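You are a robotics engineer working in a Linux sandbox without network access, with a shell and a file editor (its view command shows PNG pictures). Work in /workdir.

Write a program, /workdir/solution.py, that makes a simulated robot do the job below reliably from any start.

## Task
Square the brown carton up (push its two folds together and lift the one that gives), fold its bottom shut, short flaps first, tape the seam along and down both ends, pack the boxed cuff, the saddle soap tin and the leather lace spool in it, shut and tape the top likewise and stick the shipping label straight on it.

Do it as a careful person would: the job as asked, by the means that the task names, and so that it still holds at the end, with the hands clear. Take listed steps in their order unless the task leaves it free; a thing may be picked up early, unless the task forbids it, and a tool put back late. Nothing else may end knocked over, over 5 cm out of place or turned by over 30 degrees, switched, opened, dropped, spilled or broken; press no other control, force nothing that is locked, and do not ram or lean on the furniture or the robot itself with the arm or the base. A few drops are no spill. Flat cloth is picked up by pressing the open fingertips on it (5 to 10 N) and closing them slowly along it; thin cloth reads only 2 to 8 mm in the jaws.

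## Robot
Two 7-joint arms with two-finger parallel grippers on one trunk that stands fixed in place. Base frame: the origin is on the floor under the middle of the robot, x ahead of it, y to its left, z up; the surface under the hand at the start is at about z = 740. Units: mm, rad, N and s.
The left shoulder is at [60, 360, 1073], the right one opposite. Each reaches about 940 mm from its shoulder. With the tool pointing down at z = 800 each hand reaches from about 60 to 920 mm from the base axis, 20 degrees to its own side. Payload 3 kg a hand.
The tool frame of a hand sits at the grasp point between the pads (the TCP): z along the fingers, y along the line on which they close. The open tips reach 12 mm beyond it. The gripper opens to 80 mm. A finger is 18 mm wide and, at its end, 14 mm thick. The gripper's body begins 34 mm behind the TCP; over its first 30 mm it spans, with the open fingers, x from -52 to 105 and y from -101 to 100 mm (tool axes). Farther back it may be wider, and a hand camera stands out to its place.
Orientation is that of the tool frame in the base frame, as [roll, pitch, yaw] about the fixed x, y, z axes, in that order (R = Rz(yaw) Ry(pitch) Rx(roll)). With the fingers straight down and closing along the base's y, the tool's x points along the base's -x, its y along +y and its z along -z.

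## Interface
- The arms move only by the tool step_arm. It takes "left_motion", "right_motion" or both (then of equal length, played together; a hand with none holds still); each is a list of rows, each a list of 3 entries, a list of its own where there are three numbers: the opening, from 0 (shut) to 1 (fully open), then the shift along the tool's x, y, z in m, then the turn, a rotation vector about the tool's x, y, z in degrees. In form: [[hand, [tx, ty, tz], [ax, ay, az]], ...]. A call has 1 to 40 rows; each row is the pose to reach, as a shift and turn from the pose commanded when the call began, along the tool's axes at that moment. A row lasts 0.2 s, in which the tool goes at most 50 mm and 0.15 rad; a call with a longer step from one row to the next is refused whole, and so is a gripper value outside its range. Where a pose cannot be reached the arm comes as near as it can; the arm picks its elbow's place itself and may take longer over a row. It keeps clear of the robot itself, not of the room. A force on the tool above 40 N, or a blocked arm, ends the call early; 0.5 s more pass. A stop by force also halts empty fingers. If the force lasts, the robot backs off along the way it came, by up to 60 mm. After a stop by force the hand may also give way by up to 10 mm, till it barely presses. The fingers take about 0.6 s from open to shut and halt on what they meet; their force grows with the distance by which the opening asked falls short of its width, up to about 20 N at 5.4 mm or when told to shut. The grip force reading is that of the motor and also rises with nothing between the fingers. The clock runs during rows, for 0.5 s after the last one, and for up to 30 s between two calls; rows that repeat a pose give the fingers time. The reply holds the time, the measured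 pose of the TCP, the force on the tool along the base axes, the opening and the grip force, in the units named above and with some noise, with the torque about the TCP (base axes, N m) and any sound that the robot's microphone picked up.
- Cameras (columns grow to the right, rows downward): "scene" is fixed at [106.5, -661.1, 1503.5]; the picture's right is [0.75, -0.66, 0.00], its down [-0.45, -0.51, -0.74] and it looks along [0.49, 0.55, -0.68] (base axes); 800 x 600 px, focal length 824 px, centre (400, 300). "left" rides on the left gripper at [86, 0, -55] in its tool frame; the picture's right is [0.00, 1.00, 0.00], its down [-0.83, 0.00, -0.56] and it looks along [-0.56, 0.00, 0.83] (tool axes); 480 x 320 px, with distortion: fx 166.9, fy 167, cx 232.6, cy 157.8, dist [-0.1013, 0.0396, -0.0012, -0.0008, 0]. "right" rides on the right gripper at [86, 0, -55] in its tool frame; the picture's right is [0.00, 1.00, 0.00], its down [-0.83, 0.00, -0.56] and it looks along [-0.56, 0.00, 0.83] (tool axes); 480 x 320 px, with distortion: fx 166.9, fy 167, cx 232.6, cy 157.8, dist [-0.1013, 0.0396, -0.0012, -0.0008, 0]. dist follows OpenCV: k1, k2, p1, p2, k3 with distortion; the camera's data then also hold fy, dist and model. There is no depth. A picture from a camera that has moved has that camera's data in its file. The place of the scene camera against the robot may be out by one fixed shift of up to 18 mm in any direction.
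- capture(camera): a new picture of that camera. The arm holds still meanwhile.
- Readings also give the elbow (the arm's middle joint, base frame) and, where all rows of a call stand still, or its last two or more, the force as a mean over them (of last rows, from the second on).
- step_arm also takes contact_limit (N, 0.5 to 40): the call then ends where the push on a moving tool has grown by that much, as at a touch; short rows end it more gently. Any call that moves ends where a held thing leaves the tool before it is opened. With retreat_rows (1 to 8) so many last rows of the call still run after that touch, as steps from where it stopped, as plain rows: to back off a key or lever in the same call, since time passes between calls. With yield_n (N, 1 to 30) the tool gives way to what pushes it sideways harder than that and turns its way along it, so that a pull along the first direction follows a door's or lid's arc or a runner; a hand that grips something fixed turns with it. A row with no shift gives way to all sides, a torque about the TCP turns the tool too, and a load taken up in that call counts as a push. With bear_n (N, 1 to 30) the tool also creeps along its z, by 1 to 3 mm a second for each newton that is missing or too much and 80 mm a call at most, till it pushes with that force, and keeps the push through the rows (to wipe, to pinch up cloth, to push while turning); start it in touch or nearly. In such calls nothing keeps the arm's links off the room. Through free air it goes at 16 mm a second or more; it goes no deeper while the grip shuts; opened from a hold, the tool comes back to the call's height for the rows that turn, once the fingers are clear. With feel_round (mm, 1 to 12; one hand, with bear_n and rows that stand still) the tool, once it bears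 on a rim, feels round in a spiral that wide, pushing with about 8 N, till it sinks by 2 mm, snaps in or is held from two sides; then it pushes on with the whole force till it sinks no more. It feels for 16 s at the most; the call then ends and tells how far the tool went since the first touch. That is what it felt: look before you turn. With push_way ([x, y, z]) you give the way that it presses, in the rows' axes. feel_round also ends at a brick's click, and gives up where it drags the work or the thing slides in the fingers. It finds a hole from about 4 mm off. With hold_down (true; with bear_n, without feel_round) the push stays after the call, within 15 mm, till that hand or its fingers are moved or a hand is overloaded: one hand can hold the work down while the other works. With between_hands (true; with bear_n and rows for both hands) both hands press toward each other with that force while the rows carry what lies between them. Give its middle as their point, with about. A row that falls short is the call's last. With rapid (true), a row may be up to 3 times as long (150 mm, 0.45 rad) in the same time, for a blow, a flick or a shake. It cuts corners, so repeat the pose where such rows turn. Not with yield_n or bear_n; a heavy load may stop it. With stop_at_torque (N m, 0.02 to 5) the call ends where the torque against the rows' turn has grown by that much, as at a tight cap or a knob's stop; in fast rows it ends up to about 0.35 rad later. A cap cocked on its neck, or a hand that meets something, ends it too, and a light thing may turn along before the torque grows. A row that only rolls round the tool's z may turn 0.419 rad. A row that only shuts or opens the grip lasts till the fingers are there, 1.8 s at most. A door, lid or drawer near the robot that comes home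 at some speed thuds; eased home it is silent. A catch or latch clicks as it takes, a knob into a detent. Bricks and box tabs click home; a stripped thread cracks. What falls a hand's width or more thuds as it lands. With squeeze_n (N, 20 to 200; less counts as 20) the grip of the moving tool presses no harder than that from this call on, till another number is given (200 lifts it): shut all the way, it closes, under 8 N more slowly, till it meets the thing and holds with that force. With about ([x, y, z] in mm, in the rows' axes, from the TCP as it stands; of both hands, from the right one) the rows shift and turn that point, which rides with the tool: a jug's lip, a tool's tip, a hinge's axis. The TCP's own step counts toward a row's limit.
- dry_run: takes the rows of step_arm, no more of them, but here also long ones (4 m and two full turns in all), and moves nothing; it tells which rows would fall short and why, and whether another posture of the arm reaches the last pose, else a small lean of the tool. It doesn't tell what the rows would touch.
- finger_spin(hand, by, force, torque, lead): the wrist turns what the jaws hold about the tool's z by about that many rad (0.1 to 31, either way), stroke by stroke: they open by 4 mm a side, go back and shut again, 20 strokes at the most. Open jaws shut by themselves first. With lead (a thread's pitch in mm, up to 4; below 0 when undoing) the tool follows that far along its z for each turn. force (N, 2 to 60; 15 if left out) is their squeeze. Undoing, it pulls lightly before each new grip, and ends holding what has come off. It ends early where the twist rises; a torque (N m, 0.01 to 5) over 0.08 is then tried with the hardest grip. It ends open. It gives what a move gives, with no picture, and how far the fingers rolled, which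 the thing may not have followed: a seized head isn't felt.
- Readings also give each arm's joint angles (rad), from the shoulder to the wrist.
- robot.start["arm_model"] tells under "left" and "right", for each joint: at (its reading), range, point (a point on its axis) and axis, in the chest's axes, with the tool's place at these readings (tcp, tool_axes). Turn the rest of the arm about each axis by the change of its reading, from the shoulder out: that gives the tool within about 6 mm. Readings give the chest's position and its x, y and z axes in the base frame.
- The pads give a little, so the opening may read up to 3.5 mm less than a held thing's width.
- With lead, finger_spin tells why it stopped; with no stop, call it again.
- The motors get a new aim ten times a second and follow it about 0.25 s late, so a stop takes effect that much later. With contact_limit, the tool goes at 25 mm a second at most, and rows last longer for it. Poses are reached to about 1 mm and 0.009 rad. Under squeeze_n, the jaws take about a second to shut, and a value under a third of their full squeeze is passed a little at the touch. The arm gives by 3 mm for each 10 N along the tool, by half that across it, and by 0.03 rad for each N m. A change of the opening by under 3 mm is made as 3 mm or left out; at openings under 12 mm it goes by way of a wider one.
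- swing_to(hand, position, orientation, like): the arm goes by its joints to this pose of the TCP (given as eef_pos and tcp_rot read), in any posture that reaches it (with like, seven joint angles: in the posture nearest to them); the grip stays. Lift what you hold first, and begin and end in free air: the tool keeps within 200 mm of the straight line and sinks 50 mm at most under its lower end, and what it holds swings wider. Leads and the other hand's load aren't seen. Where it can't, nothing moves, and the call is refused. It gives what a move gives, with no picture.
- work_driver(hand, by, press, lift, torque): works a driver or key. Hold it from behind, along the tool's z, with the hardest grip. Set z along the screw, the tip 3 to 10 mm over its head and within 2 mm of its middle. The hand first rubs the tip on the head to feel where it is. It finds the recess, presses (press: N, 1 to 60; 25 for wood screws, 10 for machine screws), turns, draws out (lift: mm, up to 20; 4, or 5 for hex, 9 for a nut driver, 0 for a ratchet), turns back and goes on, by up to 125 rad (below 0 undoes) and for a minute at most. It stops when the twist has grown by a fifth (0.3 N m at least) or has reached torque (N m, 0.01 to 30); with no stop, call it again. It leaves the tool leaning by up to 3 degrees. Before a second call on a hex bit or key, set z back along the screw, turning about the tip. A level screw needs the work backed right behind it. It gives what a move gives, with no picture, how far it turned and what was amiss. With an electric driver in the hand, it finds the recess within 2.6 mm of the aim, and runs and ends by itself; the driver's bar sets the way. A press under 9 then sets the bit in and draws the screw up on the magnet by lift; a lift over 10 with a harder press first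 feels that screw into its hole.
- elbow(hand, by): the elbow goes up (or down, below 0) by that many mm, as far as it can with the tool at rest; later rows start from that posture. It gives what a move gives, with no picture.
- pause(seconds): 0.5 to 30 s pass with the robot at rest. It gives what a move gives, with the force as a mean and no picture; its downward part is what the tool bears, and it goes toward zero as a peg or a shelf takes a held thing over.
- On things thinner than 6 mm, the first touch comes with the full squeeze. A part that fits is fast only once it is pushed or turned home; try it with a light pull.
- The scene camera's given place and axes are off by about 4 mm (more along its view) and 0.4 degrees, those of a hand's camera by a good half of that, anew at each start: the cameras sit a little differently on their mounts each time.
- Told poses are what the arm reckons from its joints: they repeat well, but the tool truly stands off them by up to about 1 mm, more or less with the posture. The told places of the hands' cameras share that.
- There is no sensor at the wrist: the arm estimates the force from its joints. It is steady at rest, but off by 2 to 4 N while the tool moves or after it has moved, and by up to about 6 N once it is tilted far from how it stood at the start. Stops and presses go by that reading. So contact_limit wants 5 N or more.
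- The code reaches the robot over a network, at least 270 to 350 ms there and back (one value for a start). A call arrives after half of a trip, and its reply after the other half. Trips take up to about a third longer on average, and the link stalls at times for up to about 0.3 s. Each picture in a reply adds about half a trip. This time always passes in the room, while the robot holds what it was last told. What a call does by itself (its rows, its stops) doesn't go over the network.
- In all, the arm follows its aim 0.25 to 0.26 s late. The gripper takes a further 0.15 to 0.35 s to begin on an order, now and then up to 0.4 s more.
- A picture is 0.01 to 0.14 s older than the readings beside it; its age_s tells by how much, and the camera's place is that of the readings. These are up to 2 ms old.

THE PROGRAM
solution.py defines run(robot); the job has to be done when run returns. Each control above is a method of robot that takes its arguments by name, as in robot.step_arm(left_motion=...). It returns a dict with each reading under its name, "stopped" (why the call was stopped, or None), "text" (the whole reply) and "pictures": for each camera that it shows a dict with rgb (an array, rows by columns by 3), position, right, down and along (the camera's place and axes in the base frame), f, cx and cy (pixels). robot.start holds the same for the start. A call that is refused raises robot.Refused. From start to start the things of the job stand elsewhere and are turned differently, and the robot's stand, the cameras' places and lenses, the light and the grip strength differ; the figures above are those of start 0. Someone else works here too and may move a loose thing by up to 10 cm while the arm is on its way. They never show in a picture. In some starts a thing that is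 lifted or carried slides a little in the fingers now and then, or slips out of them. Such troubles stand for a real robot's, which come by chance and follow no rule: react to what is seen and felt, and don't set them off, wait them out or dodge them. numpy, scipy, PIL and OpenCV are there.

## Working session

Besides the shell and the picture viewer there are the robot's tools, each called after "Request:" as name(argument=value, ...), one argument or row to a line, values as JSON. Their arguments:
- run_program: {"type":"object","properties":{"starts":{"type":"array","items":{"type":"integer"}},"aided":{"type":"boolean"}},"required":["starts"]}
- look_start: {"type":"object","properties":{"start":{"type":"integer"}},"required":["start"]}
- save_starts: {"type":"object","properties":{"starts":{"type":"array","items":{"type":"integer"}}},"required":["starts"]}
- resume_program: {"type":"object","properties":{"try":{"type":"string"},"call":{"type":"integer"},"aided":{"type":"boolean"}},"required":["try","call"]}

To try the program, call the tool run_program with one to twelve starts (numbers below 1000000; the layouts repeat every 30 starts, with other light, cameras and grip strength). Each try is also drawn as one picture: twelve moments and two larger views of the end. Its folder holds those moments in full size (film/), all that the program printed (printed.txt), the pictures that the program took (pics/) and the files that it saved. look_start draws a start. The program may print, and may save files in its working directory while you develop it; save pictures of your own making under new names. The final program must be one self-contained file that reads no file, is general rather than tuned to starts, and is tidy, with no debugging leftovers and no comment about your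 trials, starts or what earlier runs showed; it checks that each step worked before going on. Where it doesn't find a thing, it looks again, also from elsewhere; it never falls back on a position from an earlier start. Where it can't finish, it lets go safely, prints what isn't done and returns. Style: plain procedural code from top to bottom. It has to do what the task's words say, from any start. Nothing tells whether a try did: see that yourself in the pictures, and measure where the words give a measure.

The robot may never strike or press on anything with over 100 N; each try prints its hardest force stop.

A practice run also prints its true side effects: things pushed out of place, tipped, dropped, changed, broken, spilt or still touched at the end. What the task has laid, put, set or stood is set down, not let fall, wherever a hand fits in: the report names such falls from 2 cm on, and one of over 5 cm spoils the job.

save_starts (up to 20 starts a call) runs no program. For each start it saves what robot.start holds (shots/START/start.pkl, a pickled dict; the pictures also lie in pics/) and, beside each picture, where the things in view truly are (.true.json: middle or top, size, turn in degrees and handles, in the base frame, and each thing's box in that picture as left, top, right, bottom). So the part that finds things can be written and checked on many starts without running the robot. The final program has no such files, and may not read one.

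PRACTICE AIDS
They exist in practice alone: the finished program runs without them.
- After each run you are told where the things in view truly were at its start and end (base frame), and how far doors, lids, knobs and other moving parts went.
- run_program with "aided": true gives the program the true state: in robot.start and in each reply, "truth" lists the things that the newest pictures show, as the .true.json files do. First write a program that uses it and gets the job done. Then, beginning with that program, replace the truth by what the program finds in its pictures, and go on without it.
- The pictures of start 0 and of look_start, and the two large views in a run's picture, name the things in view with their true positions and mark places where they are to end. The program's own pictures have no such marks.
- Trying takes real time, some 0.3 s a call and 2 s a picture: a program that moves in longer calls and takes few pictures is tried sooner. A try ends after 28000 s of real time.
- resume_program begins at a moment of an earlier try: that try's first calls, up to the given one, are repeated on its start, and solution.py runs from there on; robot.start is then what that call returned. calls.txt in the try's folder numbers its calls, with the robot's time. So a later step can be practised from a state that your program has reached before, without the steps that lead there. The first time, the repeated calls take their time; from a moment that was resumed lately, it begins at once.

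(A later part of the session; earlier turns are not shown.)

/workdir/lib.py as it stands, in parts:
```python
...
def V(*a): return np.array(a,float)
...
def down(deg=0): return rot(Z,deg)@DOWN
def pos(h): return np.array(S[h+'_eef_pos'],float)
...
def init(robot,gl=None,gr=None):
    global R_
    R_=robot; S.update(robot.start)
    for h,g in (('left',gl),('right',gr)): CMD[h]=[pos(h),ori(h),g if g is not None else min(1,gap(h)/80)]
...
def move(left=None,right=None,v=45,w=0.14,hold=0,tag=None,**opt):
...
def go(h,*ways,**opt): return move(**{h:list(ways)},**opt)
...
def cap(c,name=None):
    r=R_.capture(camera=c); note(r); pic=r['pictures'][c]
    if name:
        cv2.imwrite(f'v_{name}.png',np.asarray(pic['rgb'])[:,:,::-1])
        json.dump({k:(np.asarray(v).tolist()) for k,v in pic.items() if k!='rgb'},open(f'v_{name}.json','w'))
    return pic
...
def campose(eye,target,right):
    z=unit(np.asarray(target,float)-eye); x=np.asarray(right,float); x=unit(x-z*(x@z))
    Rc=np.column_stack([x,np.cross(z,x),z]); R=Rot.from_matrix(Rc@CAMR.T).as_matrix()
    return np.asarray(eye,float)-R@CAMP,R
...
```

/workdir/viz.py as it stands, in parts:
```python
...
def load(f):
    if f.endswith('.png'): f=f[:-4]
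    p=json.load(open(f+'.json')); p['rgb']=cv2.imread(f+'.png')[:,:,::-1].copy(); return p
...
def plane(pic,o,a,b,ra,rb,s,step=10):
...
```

Request:
resume_program(
  try="010_start26",
  call=50,
  aided=true,
)

```text
start 26: the program ran to its end; ended at 127 s after 12 calls; force stops 0; side effects: none; picture: runs/012_start26/film.png
truly, at the start (base frame, mm): brown carton middle [500.0, 95.0, 742.0], turned -90.0 degrees; boxed cuff middle [588.0, 428.0, 758.0], turned -116.0 degrees; brown carton inside top [455.0, 95.0, 818.0], turned -90.0 degrees; saddle soap tin middle [660.0, 239.0, 753.0], turned -30.0 degrees; leather lace spool middle [465.0, 386.0, 758.0], turned 152.0 degrees; shipping label middle [610.0, -365.0, 815.0], turned -90.0 degrees; brown carton back wall middle [500.0, -55.0, 751.0], turned to 178.0 degrees (shut 90.0, open 0.0); brown carton back bottom flap middle [411.0, -55.0, 751.0], turned to 0.0 degrees (shut 90.0, open 0.0); brown carton back top flap middle [589.0, -55.0, 751.0], turned to 0.0 degrees (shut 90.0, open 0.0); red tape gun middle [440.0, -381.0, 769.0], turned 90.0 degrees; brown carton front bottom flap middle [411.0, 95.0, 742.0], turned to 0.0 degrees (shut 90.0, open 0.0); brown carton front top flap middle [589.0, 95.0, 742.0], turned to 0.0 degrees (shut 90.0, open 0.0); brown carton left wall middle [500.0, 125.0, 748.0], turned to 2.0 degrees (shut 90.0, open 0.0); label feeder middle [636.0, -365.0, 777.0], turned -90.0 degrees; brown carton left bottom flap middle [415.0, 125.0, 748.0], turned to 0.0 degrees (shut 90.0, open 0.0); brown carton left top flap middle [585.0, 125.0, 748.0], turned to 0.0 degrees (shut 90.0, open 0.0)
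truly, at the end (base frame, mm): brown carton middle [395.0, 117.0, 866.0], turned -84.0 degrees; boxed cuff middle [588.0, 428.0, 758.0], turned -116.0 degrees; brown carton inside top [472.0, 124.0, 911.0], turned -84.0 degrees; saddle soap tin middle [660.0, 239.0, 753.0], turned -30.0 degrees; leather lace spool middle [465.0, 385.0, 758.0], turned 153.0 degrees; shipping label middle [610.0, -365.0, 815.0], turned -90.0 degrees; brown carton right bottom flap middle [482.0, 18.0, 951.0], turned to 0.0 degrees (shut 90.0, open 0.0); brown carton left bottom flap middle [462.0, 231.0, 951.0], turned to 0.0 degrees (shut 90.0, open 0.0); brown carton right wall middle [482.0, 18.0, 866.0], turned to 90.4 degrees (shut 90.0, open 0.0); brown carton left wall middle [462.0, 231.0, 866.0], turned to 90.4 degrees (shut 90.0, open 0.0); brown carton front bottom flap middle [395.0, 117.0, 955.0], turned to 0.2 degrees (shut 90.0, open 0.0); brown carton back bottom flap middle [548.0, 132.0, 955.0], turned to 0.1 degrees (shut 90.0, open 0.0); brown carton right top flap middle [482.0, 18.0, 782.0], turned to 0.0 degrees (shut 90.0, open 0.0); brown carton left top flap middle [462.0, 231.0, 782.0], turned to 0.0 degrees (shut 90.0, open 0.0); brown carton back wall middle [548.0, 132.0, 866.0], turned to 89.6 degrees (shut 90.0, open 0.0); brown carton front top flap middle [396.0, 117.0, 778.0], turned to 1.1 degrees (shut 90.0, open 0.0)
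truly, parts that move: brown carton back wall turns from 90 (shut) to 0 (open) degrees: 178 at the start, 89.3 to 178 on the way, 89.6 at the end; brown carton back bottom flap turns from 90 (shut) to 0 (open) degrees: 0 at the start, 0 to 0.1 on the way, 0.1 at the end; brown carton back top flap turns from 90 (shut) to 0 (open) degrees: 0 at the start, -0.3 to 0.1 on the way, -0.3 at the end; brown carton front bottom flap turns from 90 (shut) to 0 (open) degrees: 0 at the start, 0 to 0.2 on the way, 0.2 at the end; brown carton front top flap turns from 90 (shut) to 0 (open) degrees: 0 at the start, 0 to 1.1 on the way, 1.1 at the end; brown carton left wall turns from 90 (shut) to 0 (open) degrees: 2 at the start, 2 to 90.7 on the way, 90.4 at the end; brown carton left bottom flap turns from 90 (shut) to 0 (open) degrees: 0 at the start, 0 to 0 on the way, 0 at the end; brown carton left top flap turns from 90 (shut) to 0 (open) degrees: 0 at the start, 0 to 0 on the way, 0 at the end
e=[-0.9, 6.8, 0.2] a=0.4 F=[1.1, 14.0, -4.0] g=64.0 R p=[484.4, 43.9, 848.8] e=[2.3, -6.1, -0.2] a=0.3 F=[-1.2, -8.1, 5.6] g=0.0 
 c=[473.0, 164.0, 742.0] yaw=-85.0 tilt=0 bbf=0 btf=0 bw=89 fbf=0 lbf=0 ltf=0 lw=91 rbf=0 rtf=0 rw=91 
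[117] half L p=[482.7, 270.1, 921.6] e=[-0.3, 7.3, -0.3] a=0.2 F=[-1.3, 12.4, -5.4] g=64.0 R p=[505.8, 25.9, 921.2] e=[2.6, -6.0, -0.7] a=0.6 F=[0.1, -8.4, 0.8] g=0.0 
 c=[419.0, 139.0, 845.0] yaw=-85.0 tilt=45 bbf=0 btf=0 bw=90 fbf=0 ftf=0 lbf=0 ltf=0 lw=90 rbf=0 rtf=0 rw=90 
[120] full L p=[492.0, 250.0, 881.9] e=[0.2, 6.4, -0.1] a=0.5 F=[1.0, 11.2, -5.2] g=64.0 R p=[514.5, 5.7, 881.4] e=[2.5, -6.9, -0.6] a=0.7 F=[0.3, -9.1, 0.6] g=0.0 
 c=[397.0, 116.0, 880.0] yaw=-84.0 tilt=89 bbf=0 btf=0 bw=90 fbf=0 ftf=0 lbf=0 ltf=0 lw=90 rbf=0 rtf=0 rw=90 
[-0.735, 0.524, 0.545, 2.323, 1.059, 1.335, 1.414] [0.098, 0.613, 0.271, 2.056, 1.445, 1.286, 1.487]
[123] down L p=[492.4, 250.2, 867.5] e=[0.6, 6.6, 0.5] a=0.6 F=[1.3, 11.8, -2.5] g=63.9 R p=[515.0, 6.3, 866.6] e=[3.0, -6.3, -0.4] a=0.7 F=[0.4, -9.7, 2.1] g=0.0 
 c=[397.0, 116.0, 867.0] yaw=-84.0 tilt=90 bbf=0 btf=0 bw=89 fbf=0 ftf=1 lbf=0 ltf=0 lw=91 rbf=0 rtf=0 rw=91 
[126] off L p=[455.0, 309.7, 987.5] e=[-1.0, 1.0, 0.5] a=0.4 F=[2.2, 1.5, -4.9] g=64.0 R p=[487.4, -57.6, 986.5] e=[-0.6, 0.1, -0.5] a=0.4 F=[-1.2, 2.6, 0.9] g=0.0 
 c=[395.0, 117.0, 866.0] yaw=-84.0 tilt=90 bbf=0 btf=-0 bw=90 fbf=0 ftf=1 lbf=0 ltf=0 lw=90 rbf=0 rtf=0 rw=90 
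brown carton [395.0, 117.0, 866.0] None None
brown carton inside None None None
brown carton right bottom flap [482.0, 18.0, 951.0] [482.0, 18.0, 913.0] [[458.0, 16.0, 981.0]]
brown carton left bottom flap [462.0, 231.0, 951.0] [462.0, 231.0, 913.0] [[485.0, 233.0, 981.0]]
brown carton right wall [482.0, 18.0, 866.0] [407.0, 12.0, 866.0] None
brown carton left wall [462.0, 231.0, 866.0] [536.0, 237.0, 866.0] None
brown carton front bottom flap [395.0, 117.0, 955.0] [395.0, 117.0, 917.0] [[392.0, 150.0, 985.0]]
brown carton back bottom flap [548.0, 132.0, 955.0] [548.0, 132.0, 917.0] [[551.0, 99.0, 985.0]]
brown carton right top flap [482.0, 18.0, 782.0] [482.0, 18.0, 820.0] [[482.0, 18.0, 752.0]]
brown carton left top flap [462.0, 231.0, 782.0] [462.0, 231.0, 820.0] [[462.0, 231.0, 752.0]]
brown carton back wall [548.0, 132.0, 866.0] [556.0, 28.0, 866.0] None
brown carton front top flap [396.0, 117.0, 778.0] [395.0, 117.0, 816.0] [[397.0, 117.0, 748.0]]
brown carton back top flap [548.0, 133.0, 778.0] [548.0, 132.0, 816.0] [[549.0, 133.0, 748.0]]
```

```bash
cd /workdir
cat > solution.py <<'E'
import sys; sys.path.insert(0,'/workdir')
from lib import *
def run(robot):
    init(robot)
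    P=V(480,200,1080)
    move(left=[(pos('left')+Z*100,down(),0),(P,down(),0)],right=[pos('right')+V(0,-80,100),campose(P+V(0,-330,60),P+Z*60,-X)],tag='a'); cap('right','a'); print(pos('left'),S['left_tcp_rot'])
    go('left',(P,down(90))); cap('right','b'); print(pos('left'),S['left_tcp_rot'])
    go('left',(P,down(),1),(P,down(-90),1)); cap('right','c'); print(pos('left'),S['left_tcp_rot'])
E
```

```text
(no output)
```

Request:
resume_program(
  try="012_start26",
  call=62,
)

```text
start 26: the program ran to its end; ended at 146 s after 6 calls; force stops 0; side effects: none; picture: runs/013_start26/film.png
truly, at the start (base frame, mm): brown carton middle [500.0, 95.0, 742.0], turned -90.0 degrees; boxed cuff middle [588.0, 428.0, 758.0], turned -116.0 degrees; brown carton inside top [455.0, 95.0, 818.0], turned -90.0 degrees; saddle soap tin middle [660.0, 239.0, 753.0], turned -30.0 degrees; leather lace spool middle [465.0, 386.0, 758.0], turned 152.0 degrees; shipping label middle [610.0, -365.0, 815.0], turned -90.0 degrees; brown carton back wall middle [500.0, -55.0, 751.0], turned to 178.0 degrees (shut 90.0, open 0.0); brown carton back bottom flap middle [411.0, -55.0, 751.0], turned to 0.0 degrees (shut 90.0, open 0.0); brown carton back top flap middle [589.0, -55.0, 751.0], turned to 0.0 degrees (shut 90.0, open 0.0); red tape gun middle [440.0, -381.0, 769.0], turned 90.0 degrees; brown carton front bottom flap middle [411.0, 95.0, 742.0], turned to 0.0 degrees (shut 90.0, open 0.0); brown carton front top flap middle [589.0, 95.0, 742.0], turned to 0.0 degrees (shut 90.0, open 0.0); brown carton left wall middle [500.0, 125.0, 748.0], turned to 2.0 degrees (shut 90.0, open 0.0); label feeder middle [636.0, -365.0, 777.0], turned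 -90.0 degrees; brown carton left bottom flap middle [415.0, 125.0, 748.0], turned to 0.0 degrees (shut 90.0, open 0.0); brown carton left top flap middle [585.0, 125.0, 748.0], turned to 0.0 degrees (shut 90.0, open 0.0)
truly, at the end (base frame, mm): brown carton middle [395.0, 117.0, 866.0], turned -84.0 degrees; boxed cuff middle [588.0, 428.0, 758.0], turned -116.0 degrees; brown carton inside top [472.0, 124.0, 911.0], turned -84.0 degrees; saddle soap tin middle [660.0, 239.0, 753.0], turned -30.0 degrees; leather lace spool middle [465.0, 385.0, 758.0], turned 153.0 degrees; shipping label middle [610.0, -365.0, 815.0], turned -90.0 degrees; brown carton left bottom flap middle [462.0, 231.0, 951.0], turned to 0.0 degrees (shut 90.0, open 0.0); brown carton back bottom flap middle [548.0, 132.0, 955.0], turned to 0.1 degrees (shut 90.0, open 0.0); brown carton front bottom flap middle [395.0, 117.0, 955.0], turned to 0.2 degrees (shut 90.0, open 0.0); brown carton left wall middle [462.0, 231.0, 866.0], turned to 90.4 degrees (shut 90.0, open 0.0); brown carton right bottom flap middle [482.0, 18.0, 951.0], turned to 0.0 degrees (shut 90.0, open 0.0); brown carton back wall middle [548.0, 132.0, 866.0], turned to 89.6 degrees (shut 90.0, open 0.0); brown carton right wall middle [482.0, 18.0, 866.0], turned to 90.4 degrees (shut 90.0, open 0.0); brown carton left top flap middle [462.0, 231.0, 782.0], turned to 0.0 degrees (shut 90.0, open 0.0); brown carton back top flap middle [548.0, 133.0, 778.0], turned to -0.3 degrees (shut 90.0, open 0.0); brown carton front top flap middle [396.0, 117.0, 778.0], turned to 1.1 degrees (shut 90.0, open 0.0)
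truly, parts that move: brown carton back wall turns from 90 (shut) to 0 (open) degrees: 178 at the start, 89.3 to 178 on the way, 89.6 at the end; brown carton back bottom flap turns from 90 (shut) to 0 (open) degrees: 0 at the start, 0 to 0.1 on the way, 0.1 at the end; brown carton back top flap turns from 90 (shut) to 0 (open) degrees: 0 at the start, -0.3 to 0.1 on the way, -0.3 at the end; brown carton front bottom flap turns from 90 (shut) to 0 (open) degrees: 0 at the start, 0 to 0.2 on the way, 0.2 at the end; brown carton front top flap turns from 90 (shut) to 0 (open) degrees: 0 at the start, 0 to 1.1 on the way, 1.1 at the end; brown carton left wall turns from 90 (shut) to 0 (open) degrees: 2 at the start, 2 to 90.7 on the way, 90.4 at the end; brown carton left bottom flap turns from 90 (shut) to 0 (open) degrees: 0 at the start, 0 to 0 on the way, 0 at the end; brown carton left top flap turns from 90 (shut) to 0 (open) degrees: 0 at the start, 0 to 0 on the way, 0 at the end
[136] a L p=[480.8, 201.3, 1080.2] e=[0.8, 1.3, 0.2] a=0.4 F=[-0.7, 2.1, -0.5] g=0.0 R p=[480.2, -37.0, 1181.1] e=[0.2, -0.7, 0.6] a=0.2 F=[-3.6, 3.8, 2.6] g=0.0 
[ 480.8  201.3 1080.2] [-3.138, -0.005, -3.14]
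[ 480.2  201.1 1080.3] [3.138, -0.007, -1.566]
[ 480.1  201.  1080.3] [-3.14, 0.004, 1.571]
```

```bash
cd /workdir && python3 -c "
from viz import *
D='runs/013_start26/'
a=[]
for n in 'abc':
    p=load(D+'v_'+n); p['rgb']=(255*(p['rgb']/255)**.8).astype(np.uint8)
    a.append(plane(p,(480.5,201,1080.2),(1,0,0),(0,0,-1),(-130,130),(-260,30),2,20))
cv2.imwrite('tmp/a.png',np.hstack(a))
"
```

```text
(no output)
```

View /workdir/tmp/a.png

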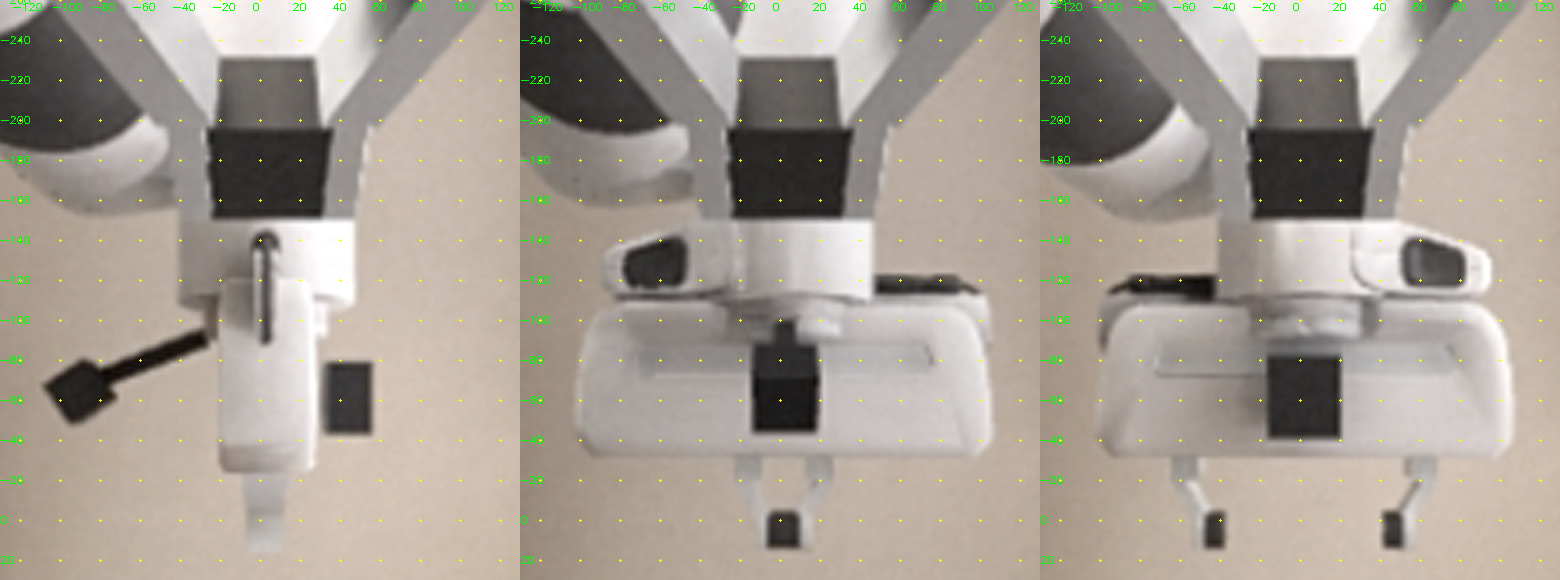

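```bash
cd /workdir && ls && cat lib.py && cat solution.py && ls runs
```

```text
__pycache__
kin.py
last.sh
lib.py
mont.py
pics
runs
shots
solution.py
start0
tmp
viz.py
import numpy as np, cv2, json, pickle
from scipy.spatial.transform import Rotation as Rot
R_=None; S={}; CMD={}; 
X,Y,Z=np.eye(3)
def V(*a): return np.array(a,float)
def unit(v): v=np.asarray(v,float); return v/np.linalg.norm(v)
def rot(axis,deg): return Rot.from_rotvec(unit(axis)*np.radians(deg)).as_matrix()
def frame(z,y):
    z=unit(z); y=np.asarray(y,float); y=unit(y-z*(y@z)); return np.column_stack([np.cross(y,z),y,z])
def framex(z,x):
    z=unit(z); x=np.asarray(x,float); x=unit(x-z*(x@z)); return np.column_stack([x,np.cross(z,x),z])
DOWN=frame(-Z,Y)
def down(deg=0): return rot(Z,deg)@DOWN
def pos(h): return np.array(S[h+'_eef_pos'],float)
def ori(h): return Rot.from_euler('xyz',S[h+'_tcp_rot']).as_matrix()
def force(h): return np.array(S[h+'_wrist_force'],float)
def gap(h): return S[h+'_finger_gap']
def sync(h): CMD[h][0]=pos(h); CMD[h][1]=ori(h)
def init(robot,gl=None,gr=None):
    global R_
    R_=robot; S.update(robot.start)
    for h,g in (('left',gl),('right',gr)): CMD[h]=[pos(h),ori(h),g if g is not None else min(1,gap(h)/80)]
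def note(r):
    S.update(r); return r
def status(tag='',hands=('left','right')):
    s=f"[{S['t']:.0f}] {tag} "
    for h in hands:
        s+=f"{h[0].upper()} p={pos(h).round(1).tolist()} e={(pos(h)-CMD[h][0]).round(1).tolist()} a={np.degrees(Rot.from_matrix(ori(h)@CMD[h][1].T).magnitude()):.1f} F={force(h).round(1).tolist()} g={gap(h)} "
    if S.get('stopped'): s+=' STOP:'+str(S['stopped'])[:90]
    for l in S['text'].split('\n'):
        if 'sound' in l.lower() or 'heard' in l.lower(): s+=' |'+l
    print(s)
def fill(h,ways):
    out=[]; p,R,g=CMD[h]
    for w in ways:
        w=tuple(w) if isinstance(w,(tuple,list)) else (w,)
        w=w+(None,)*(3-len(w))
        p=p if w[0] is None else np.asarray(w[0],float); R=R if w[1] is None else w[1]; g=g if w[2] is None else w[2]
        out.append((p,R,g))
    return out
def move(left=None,right=None,v=45,w=0.14,hold=0,tag=None,**opt):
    ways={h:fill(h,x) for h,x in(('left',left),('right',right)) if x is not None}
    n=max(len(x) for x in ways.values())
    for h in ways: ways[h]+= [ways[h][-1]]*(n-len(ways[h]))
    path={h:[] for h in ways}; last={h:tuple(CMD[h]) for h in ways}
    for i in range(n):
        k=1
        for h in ways:
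            k=max(k,int(np.ceil(np.linalg.norm(ways[h][i][0]-last[h][0])/v-1e-6)),int(np.ceil(Rot.from_matrix(last[h][1].T@ways[h][i][1]).magnitude()/w-1e-6)))
        for h in ways:
            p0,R0,g0=last[h]; p1,R1,g1=ways[h][i]; rv=Rot.from_matrix(R0.T@R1).as_rotvec()
            for j in range(1,k+1): path[h].append((p0+(p1-p0)*j/k,R0@Rot.from_rotvec(rv*j/k).as_matrix(),g1))
            last[h]=ways[h][i]
    for h in ways: path[h]+=[path[h][-1]]*hold
    N=len(next(iter(path.values())))
    for a in range(0,N,40):
        args={}
        for h in ways:
            p0,R0,_=CMD[h]
            args[h+'_motion']=[[float(g),(R0.T@(p-p0)/1000).tolist(),Rot.from_matrix(R0.T@R).as_rotvec(degrees=True).tolist()] for p,R,g in path[h][a:a+40]]
        r=note(R_.step_arm(**args,**opt))
        for h in ways: CMD[h]=list(path[h][a:a+40][-1])
        if r['stopped'] or 'bear_n' in opt or 'yield_n' in opt:
            for h in ways: sync(h)
        if r['stopped']: break
    if tag is not None or r['stopped']: status(tag or '',tuple(ways))
    return r
def go(h,*ways,**opt): return move(**{h:list(ways)},**opt)
def grip(h,g,hold=4,**opt): return go(h,(None,None,g),hold=hold,**opt)
def swing(h,p,R,like=None):
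    kw={} if like is None else {'like':[float(x) for x in like]}
    r=note(R_.swing_to(hand=h,position=[float(x) for x in p],orientation=Rot.from_matrix(R).as_euler('xyz').tolist(),**kw)); sync(h); return r
def cap(c,name=None):
    r=R_.capture(camera=c); note(r); pic=r['pictures'][c]
    if name:
        cv2.imwrite(f'v_{name}.png',np.asarray(pic['rgb'])[:,:,::-1])
        json.dump({k:(np.asarray(v).tolist()) for k,v in pic.items() if k!='rgb'},open(f'v_{name}.json','w'))
    return pic
def truth():
    return {t['name']:t for t in S.get('truth',[])}
CAMP=V(86,0,-55); CAMR=np.column_stack([V(0,1,0),unit([-.83,0,-.56]),unit([-.56,0,.83])])
def campose(eye,target,right):
    z=unit(np.asarray(target,float)-eye); x=np.asarray(right,float); x=unit(x-z*(x@z))
    Rc=np.column_stack([x,np.cross(z,x),z]); R=Rot.from_matrix(Rc@CAMR.T).as_matrix()
    return np.asarray(eye,float)-R@CAMP,R
def carton(tag=''):
    T=truth(); s=tag+' '
    if 'brown carton' in T: t=T['brown carton']; s+=f"c={t['centre']} yaw={t['yaw']} tilt={t['tilt']} "
    for n,t in sorted(T.items()):
        if 'now' in t: s+=''.join(w[0] for w in n.split()[2:]).replace('f','F',0)+f"={t['now']:.0f} "
    print(s)
def torque(h): return np.array(S[h+'_torque'],float)
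def gunpose(roller,s,th,L=180,W=31):
    t=np.radians(th); u=-(np.cos(t)*s+np.sin(t)*Z); w=np.sin(t)*s-np.cos(t)*Z
    return roller-L*u-W*w, framex(np.cross(u,w),-u)
def gun(tag=''):
    t=truth().get('red tape gun')
    if t is None: print(tag,'gun unseen'); return
    R=ori('right'); p=pos('right')
    print(tag,'gun c',(R.T@(V(*t['centre'])-p)).round(1),'h',(R.T@(V(*t['handles'][0])-p)).round(1),'tilt',t['tilt'],'T',torque('right'),'ff',S['right_finger_force'])
def pause(s): return note(R_.pause(seconds=s))
def sqposes(c,u,r,half,al=40,off=V(0,0,0)):
    a=np.radians(al); out=[]
    for d in (u,-u):
        R=framex(d*np.cos(a)-r*np.sin(a),-(d*np.sin(a)+r*np.cos(a)))
        out.append((c+off-d*(half+12*np.cos(a)+9*np.sin(a)),R))
    return out
def both(ps,**o): return move(left=[p[0] for p in ps],right=[p[1] for p in ps],**o)
def sqposes(c,u,r,half,al=15,off=V(0,0,0)):
    a=np.radians(al); out=[]
    for d in (u,-u):
        R=framex(d*np.cos(a)-r*np.sin(a),(d*np.sin(a)+r*np.cos(a)))
        out.append((c+off-d*(half+12*np.cos(a)+9*np.sin(a)),R))
    return out
import sys; sys.path.insert(0,'/workdir')
from lib import *
def run(robot):
    init(robot)
    P=V(480,200,1080)
    move(left=[(pos('left')+Z*100,down(),0),(P,down(),0)],right=[pos('right')+V(0,-80,100),campose(P+V(0,-330,60),P+Z*60,-X)],tag='a'); cap('right','a'); print(pos('left'),S['left_tcp_rot'])
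    go('left',(P,down(90))); cap('right','b'); print(pos('left'),S['left_tcp_rot'])
    go('left',(P,down(),1),(P,down(-90),1)); cap('right','c'); print(pos('left'),S['left_tcp_rot'])
003_start26
004_start26
005_start26
006_start26
007_start26
008_start26
009_start26
010_start26
011_start26
012_start26
013_start26
```

```bash
cd /workdir && ls runs/012_start26 runs/012_start26/film && tail -30 runs/012_start26/printed.txt && cat viz.py kin.py mont.py && cat shots/26/pics/*scene*.true.json | head -120
```

```text
runs/012_start26:
calls.txt
film
film.png
pics
printed.txt
solution.py
v_a.json
v_a.png
v_b.json
v_b.png
v_c.json
v_c.png
v_l.json
v_l.png
v_r.json
v_r.png

runs/012_start26/film:
00_81s.png
01_102s.png
02_102s.png
03_109s.png
04_117s.png
05_117s.png
06_117s.png
07_117s.png
08_121s.png
09_127s.png
10_127s.png
11_127s.png
[109] pre L p=[455.0, 350.0, 948.9] e=[-1.0, 1.3, -0.1] a=0.3 F=[3.4, 1.0, -4.6] g=64.0 R p=[488.0, -18.2, 949.0] e=[-0.0, -0.5, 0.0] a=0.2 F=[-1.6, 4.9, -0.4] g=0.0 
[111] near L p=[460.2, 295.5, 849.4] e=[-0.5, 0.6, 0.4] a=0.4 F=[2.7, 1.0, -3.9] g=64.0 R p=[483.3, 36.0, 849.4] e=[-0.0, -0.1, 0.4] a=0.3 F=[-1.8, 3.3, 3.3] g=0.0 
[-0.901, 0.454, 0.564, 2.555, 1.333, 1.166, -0.384] [0.213, 0.545, 0.298, 2.253, 1.976, 1.056, -0.358]
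[113] sq L p=[461.0, 287.8, 849.2] e=[-0.9, 6.8, 0.2] a=0.4 F=[1.1, 14.0, -4.0] g=64.0 R p=[484.4, 43.9, 848.8] e=[2.3, -6.1, -0.2] a=0.3 F=[-1.2, -8.1, 5.6] g=0.0 
 c=[473.0, 164.0, 742.0] yaw=-85.0 tilt=0 bbf=0 btf=0 bw=89 fbf=0 lbf=0 ltf=0 lw=91 rbf=0 rtf=0 rw=91 
[117] half L p=[482.7, 270.1, 921.6] e=[-0.3, 7.3, -0.3] a=0.2 F=[-1.3, 12.4, -5.4] g=64.0 R p=[505.8, 25.9, 921.2] e=[2.6, -6.0, -0.7] a=0.6 F=[0.1, -8.4, 0.8] g=0.0 
 c=[419.0, 139.0, 845.0] yaw=-85.0 tilt=45 bbf=0 btf=0 bw=90 fbf=0 ftf=0 lbf=0 ltf=0 lw=90 rbf=0 rtf=0 rw=90 
[120] full L p=[492.0, 250.0, 881.9] e=[0.2, 6.4, -0.1] a=0.5 F=[1.0, 11.2, -5.2] g=64.0 R p=[514.5, 5.7, 881.4] e=[2.5, -6.9, -0.6] a=0.7 F=[0.3, -9.1, 0.6] g=0.0 
 c=[397.0, 116.0, 880.0] yaw=-84.0 tilt=89 bbf=0 btf=0 bw=90 fbf=0 ftf=0 lbf=0 ltf=0 lw=90 rbf=0 rtf=0 rw=90 
[-0.735, 0.524, 0.545, 2.323, 1.059, 1.335, 1.414] [0.098, 0.613, 0.271, 2.056, 1.445, 1.286, 1.487]
[123] down L p=[492.4, 250.2, 867.5] e=[0.6, 6.6, 0.5] a=0.6 F=[1.3, 11.8, -2.5] g=63.9 R p=[515.0, 6.3, 866.6] e=[3.0, -6.3, -0.4] a=0.7 F=[0.4, -9.7, 2.1] g=0.0 
 c=[397.0, 116.0, 867.0] yaw=-84.0 tilt=90 bbf=0 btf=0 bw=89 fbf=0 ftf=1 lbf=0 ltf=0 lw=91 rbf=0 rtf=0 rw=91 
[126] off L p=[455.0, 309.7, 987.5] e=[-1.0, 1.0, 0.5] a=0.4 F=[2.2, 1.5, -4.9] g=64.0 R p=[487.4, -57.6, 986.5] e=[-0.6, 0.1, -0.5] a=0.4 F=[-1.2, 2.6, 0.9] g=0.0 
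 c=[395.0, 117.0, 866.0] yaw=-84.0 tilt=90 bbf=0 btf=-0 bw=90 fbf=0 ftf=1 lbf=0 ltf=0 lw=90 rbf=0 rtf=0 rw=90 
brown carton [395.0, 117.0, 866.0] None None
brown carton inside None None None
brown carton right bottom flap [482.0, 18.0, 951.0] [482.0, 18.0, 913.0] [[458.0, 16.0, 981.0]]
brown carton left bottom flap [462.0, 231.0, 951.0] [462.0, 231.0, 913.0] [[485.0, 233.0, 981.0]]
brown carton right wall [482.0, 18.0, 866.0] [407.0, 12.0, 866.0] None
brown carton left wall [462.0, 231.0, 866.0] [536.0, 237.0, 866.0] None
brown carton front bottom flap [395.0, 117.0, 955.0] [395.0, 117.0, 917.0] [[392.0, 150.0, 985.0]]
brown carton back bottom flap [548.0, 132.0, 955.0] [548.0, 132.0, 917.0] [[551.0, 99.0, 985.0]]
brown carton right top flap [482.0, 18.0, 782.0] [482.0, 18.0, 820.0] [[482.0, 18.0, 752.0]]
brown carton left top flap [462.0, 231.0, 782.0] [462.0, 231.0, 820.0] [[462.0, 231.0, 752.0]]
brown carton back wall [548.0, 132.0, 866.0] [556.0, 28.0, 866.0] None
brown carton front top flap [396.0, 117.0, 778.0] [395.0, 117.0, 816.0] [[397.0, 117.0, 748.0]]
brown carton back top flap [548.0, 133.0, 778.0] [548.0, 132.0, 816.0] [[549.0, 133.0, 748.0]]
import numpy as np,cv2,json
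def load(f):
    if f.endswith('.png'): f=f[:-4]
    p=json.load(open(f+'.json')); p['rgb']=cv2.imread(f+'.png')[:,:,::-1].copy(); return p
def project(pic,P):
    d=np.asarray(P,float)-np.array(pic['position'])
    z=d@np.array(pic['along']); zz=np.where(z>1,z,1); x=d@np.array(pic['right'])/zz; y=d@np.array(pic['down'])/zz
    r2=x*x+y*y; bad=(z<=1)|(r2>4.5)
    if pic.get('dist') is not None:
        k1,k2,p1,p2,k3=pic['dist']; k=1+r2*(k1+r2*(k2+r2*k3))
        x,y=x*k+2*p1*x*y+p2*(r2+2*x*x),y*k+p1*(r2+2*y*y)+2*p2*x*y
    uv=np.stack([pic['cx']+pic['f']*x,pic['cy']+pic.get('fy',pic['f'])*y],-1)
    uv[bad]=-1000
    return uv
def ray(pic,u,v):
    K=np.array([[pic['f'],0,pic['cx']],[0,pic.get('fy',pic['f']),pic['cy']],[0,0,1]])
    x,y=cv2.undistortPointsIter(np.array([[[u,v]]],float),K,np.array(pic.get('dist',[0]*5),float),None,None,(3,50,1e-9))[0,0]
    d=x*np.array(pic['right'])+y*np.array(pic['down'])+np.array(pic['along']); return d/np.linalg.norm(d)
def hit(pic,u,v,z):
    d=ray(pic,u,v); p=np.array(pic['position']); return p+d*(z-p[2])/d[2]
def plane(pic,o,a,b,ra,rb,s,step=10):
    A,B=np.meshgrid(np.arange(ra[0],ra[1],1/s),np.arange(rb[0],rb[1],1/s))
    P=np.array(o,float)+A[...,None]*np.array(a,float)+B[...,None]*np.array(b,float)
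    uv=project(pic,P).astype(np.float32)
    im=cv2.remap(pic['rgb'],uv[...,0],uv[...,1],cv2.INTER_CUBIC)[:,:,::-1].copy()
    if step:
        for t in np.arange(np.ceil(ra[0]/step)*step,ra[1],step):
            for w in np.arange(np.ceil(rb[0]/step)*step,rb[1],step): cv2.circle(im,(int((t-ra[0])*s),int((w-rb[0])*s)),1,(0,255,255),-1)
            cv2.putText(im,str(int(t)),(int((t-ra[0])*s)-8,10),0,.35,(0,255,0),1)
        for w in np.arange(np.ceil(rb[0]/step)*step,rb[1],step): cv2.putText(im,str(int(w)),(0,int((w-rb[0])*s)+3),0,.35,(0,255,0),1)
    return im
import numpy as np,pickle
from scipy.spatial.transform import Rotation as Rot
M=pickle.load(open('/workdir/shots/0/start.pkl','rb'))['arm_model']
CH=np.array([0,0,1073.])
def rm(a,t):
    K=np.array([[0,-a[2],a[1]],[a[2],0,-a[0]],[-a[1],a[0],0]]); return np.eye(3)+np.sin(t)*K+(1-np.cos(t))*K@K
def fk(h,q):
    m=M[h]; R=np.eye(3); t=np.zeros(3); P=[];A=[]
    for i in range(7):
        a=np.array(m['axis'][i]); a/=np.linalg.norm(a); p=np.array(m['point'][i])
        P.append(R@p+t+CH); A.append(R@a)
        Ri=rm(a,q[i]-m['at'][i]); t=R@(p-Ri@p)+t; R=R@Ri
    return R@np.array(m['tcp'])+t+CH,R@np.array(m['tool_axes']).T,np.array(P),np.array(A)
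def ik(h,p,R,q,it=60,centre=0.0):
    q=np.array(q,float); lo,hi=np.array(M[h]['range']).T
    for k in range(it):
        p0,R0,P,A=fk(h,q); e=np.r_[(p-p0)/300,Rot.from_matrix(R@R0.T).as_rotvec()]
        J=np.vstack([np.cross(A,p0-P).T/300,A.T]); Jp=J.T@np.linalg.inv(J@J.T+1e-3*np.eye(6))
        dq=Jp@e
        if centre and k<it-8:
            g=1/(q-lo+.05)**2-1/(hi-q+.05)**2; dq+=(np.eye(7)-Jp@J)@np.clip(g*centre,-.1,.1)
        elif np.linalg.norm(e)<1e-4: break
        q=np.clip(q+dq*min(1,.3/(np.abs(dq).max()+1e-9)),lo,hi)
    return q,np.linalg.norm(e),min((q-lo).min(),(hi-q).min())
def best(h,p,R,n=6,seed=0):
    rs=np.random.RandomState(seed); out=[]
    for k in range(n):
        q0=np.array(M[h]['at'])+(rs.randn(7)*[.6,.3,.6,.3,1,.6,1.2] if k else 0)
        q,e,m=ik(h,p,R,q0,centre=.05)
        if e<5e-3: out.append((m,q))
    return max(out,key=lambda x:x[0]) if out else (-1,None)
import sys,cv2,numpy as np,glob
# mont.py cols scale files...
cols=int(sys.argv[1]); sc=float(sys.argv[2]); fs=sys.argv[3:]
ims=[]
for f in fs:
    crop=None
    if ':' in f: f,c=f.split(':'); crop=[int(x) for x in c.split(',')]
    im=cv2.imread(f)
    if crop: im=im[crop[1]:crop[3],crop[0]:crop[2]]
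    if ims: s=min(W/im.shape[1],H/im.shape[0])
    else: s=sc; W=int(im.shape[1]*s); H=int(im.shape[0]*s)
    im=cv2.resize(im,(min(W,int(im.shape[1]*s)),min(H,int(im.shape[0]*s))),interpolation=cv2.INTER_CUBIC if s>1 else cv2.INTER_AREA)
    t=np.zeros((H,W,3),np.uint8); t[:im.shape[0],:im.shape[1]]=im
    cv2.putText(t,f.split('/')[-1][:-4],(4,14),0,.5,(0,255,0),1); ims.append(t)
while len(ims)%cols: ims.append(np.zeros_like(ims[0]))
cv2.imwrite('/workdir/tmp/a.png',np.vstack([np.hstack(ims[i:i+cols]) for i in range(0,len(ims),cols)]))
{"time_s": 0.0, "things": [{"name": "brown carton", "centre": [500.0, 95.0, 742.0], "size": [210.0, 101.0, 4.0], "yaw": -90.0, "tilt": 0, "foot_top_z": [740.0, 743.0]}, {"name": "boxed cuff", "centre": [588.0, 428.0, 758.0], "size": [85.0, 55.0, 36.0], "yaw": -116.0, "tilt": 0, "foot_top_z": [740.0, 776.0], "box": [255, 278, 292, 307]}, {"name": "brown carton inside", "top": [455.0, 95.0, 818.0], "size": [198.0, 138.0], "yaw": -90.0}, {"name": "saddle soap tin", "centre": [660.0, 239.0, 753.0], "size": [54.0, 54.0, 27.0], "yaw": -30.0, "tilt": 0, "foot_top_z": [740.0, 767.0], "box": [333, 270, 351, 288]}, {"name": "leather lace spool", "centre": [465.0, 386.0, 758.0], "size": [50.0, 50.0, 36.0], "yaw": 152.0, "tilt": 0, "foot_top_z": [740.0, 776.0], "box": [264, 315, 287, 338]}, {"name": "shipping label", "centre": [610.0, -365.0, 815.0], "size": [76.0, 114.0, 0.0], "yaw": -90.0, "tilt": 0, "foot_top_z": [814.0, 816.0], "box": [534, 271, 571, 302]}, {"name": "brown carton back wall", "centre": [500.0, -55.0, 751.0], "moves": "turns", "axis": [-1.0, 0.0, 0.0], "pivot": [500.0, -160.0, 749.0], "now": 178.0, "shut_open": [90.0, 0.0], "box": [398, 309, 479, 343]}, {"name": "brown carton back bottom flap", "centre": [411.0, -55.0, 751.0], "handles":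 [[381.0, -89.0, 751.0]], "moves": "turns", "axis": [0.0, -1.0, 0.0], "pivot": [449.0, -55.0, 751.0], "now": 0.0, "shut_open": [90.0, 0.0], "box": [398, 339, 480, 368]}, {"name": "brown carton back top flap", "centre": [589.0, -55.0, 751.0], "handles": [[619.0, -55.0, 751.0]], "moves": "turns", "axis": [0.0, 1.0, 0.0], "pivot": [551.0, -55.0, 751.0], "now": 0.0, "shut_open": [90.0, 0.0], "box": [402, 290, 474, 313]}, {"name": "red tape gun", "centre": [440.0, -381.0, 769.0], "size": [307.0, 125.0, 58.0], "yaw": 90.0, "tilt": 0, "foot_top_z": [740.0, 798.0], "handles": [[457.0, -475.0, 769.0]], "box": [502, 318, 630, 372]}, {"name": "brown carton front bottom flap", "centre": [411.0, 95.0, 742.0], "handles": [[381.0, 129.0, 742.0]], "moves": "turns", "axis": [0.0, 1.0, 0.0], "pivot": [449.0, 95.0, 742.0], "now": 0.0, "shut_open": [90.0, 0.0], "box": [339, 340, 420, 367]}, {"name": "brown carton front top flap", "centre": [589.0, 95.0, 742.0], "handles": [[619.0, 95.0, 742.0]], "moves": "turns", "axis": [0.0, -1.0, 0.0], "pivot": [551.0, 95.0, 742.0], "now": 0.0, "shut_open": [90.0, 0.0], "box": [400, 292, 403, 310]}, {"name": "brown carton left wall", "centre": [500.0, 125.0, 748.0], "moves": "turns", "axis": [-1.0, 0.0, 0.0], "pivot": [500.0, 50.0, 749.0], "now": 2.0, "shut_open": [90.0, 0.0], "box": [343, 309, 401, 338]}, {"name": "label feeder", "centre": [636.0, -365.0, 777.0], "size": [120.0, 118.0, 75.0], "yaw": -90.0, "tilt": 0, "foot_top_z": [740.0, 815.0], "box": [518, 265, 575, 310]}, {"name": "brown carton left bottom flap", "centre": [415.0, 125.0, 748.0], "handles": [[385.0, 101.0, 749.0]], "moves": "turns", "axis": [0.0, -1.0, 0.03], "pivot": [453.0, 125.0, 748.0], "now": 0.0, "shut_open": [90.0, 0.0], "box": [339, 336, 398, 363]}, {"name": "brown carton left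 top flap", "centre": [585.0, 125.0, 748.0], "handles": [[615.0, 125.0, 748.0]], "moves": "turns", "axis": [0.0, 1.0, -0.03], "pivot": [547.0, 125.0, 748.0], "now": 0.0, "shut_open": [90.0, 0.0], "box": [350, 290, 402, 310]}]}
```

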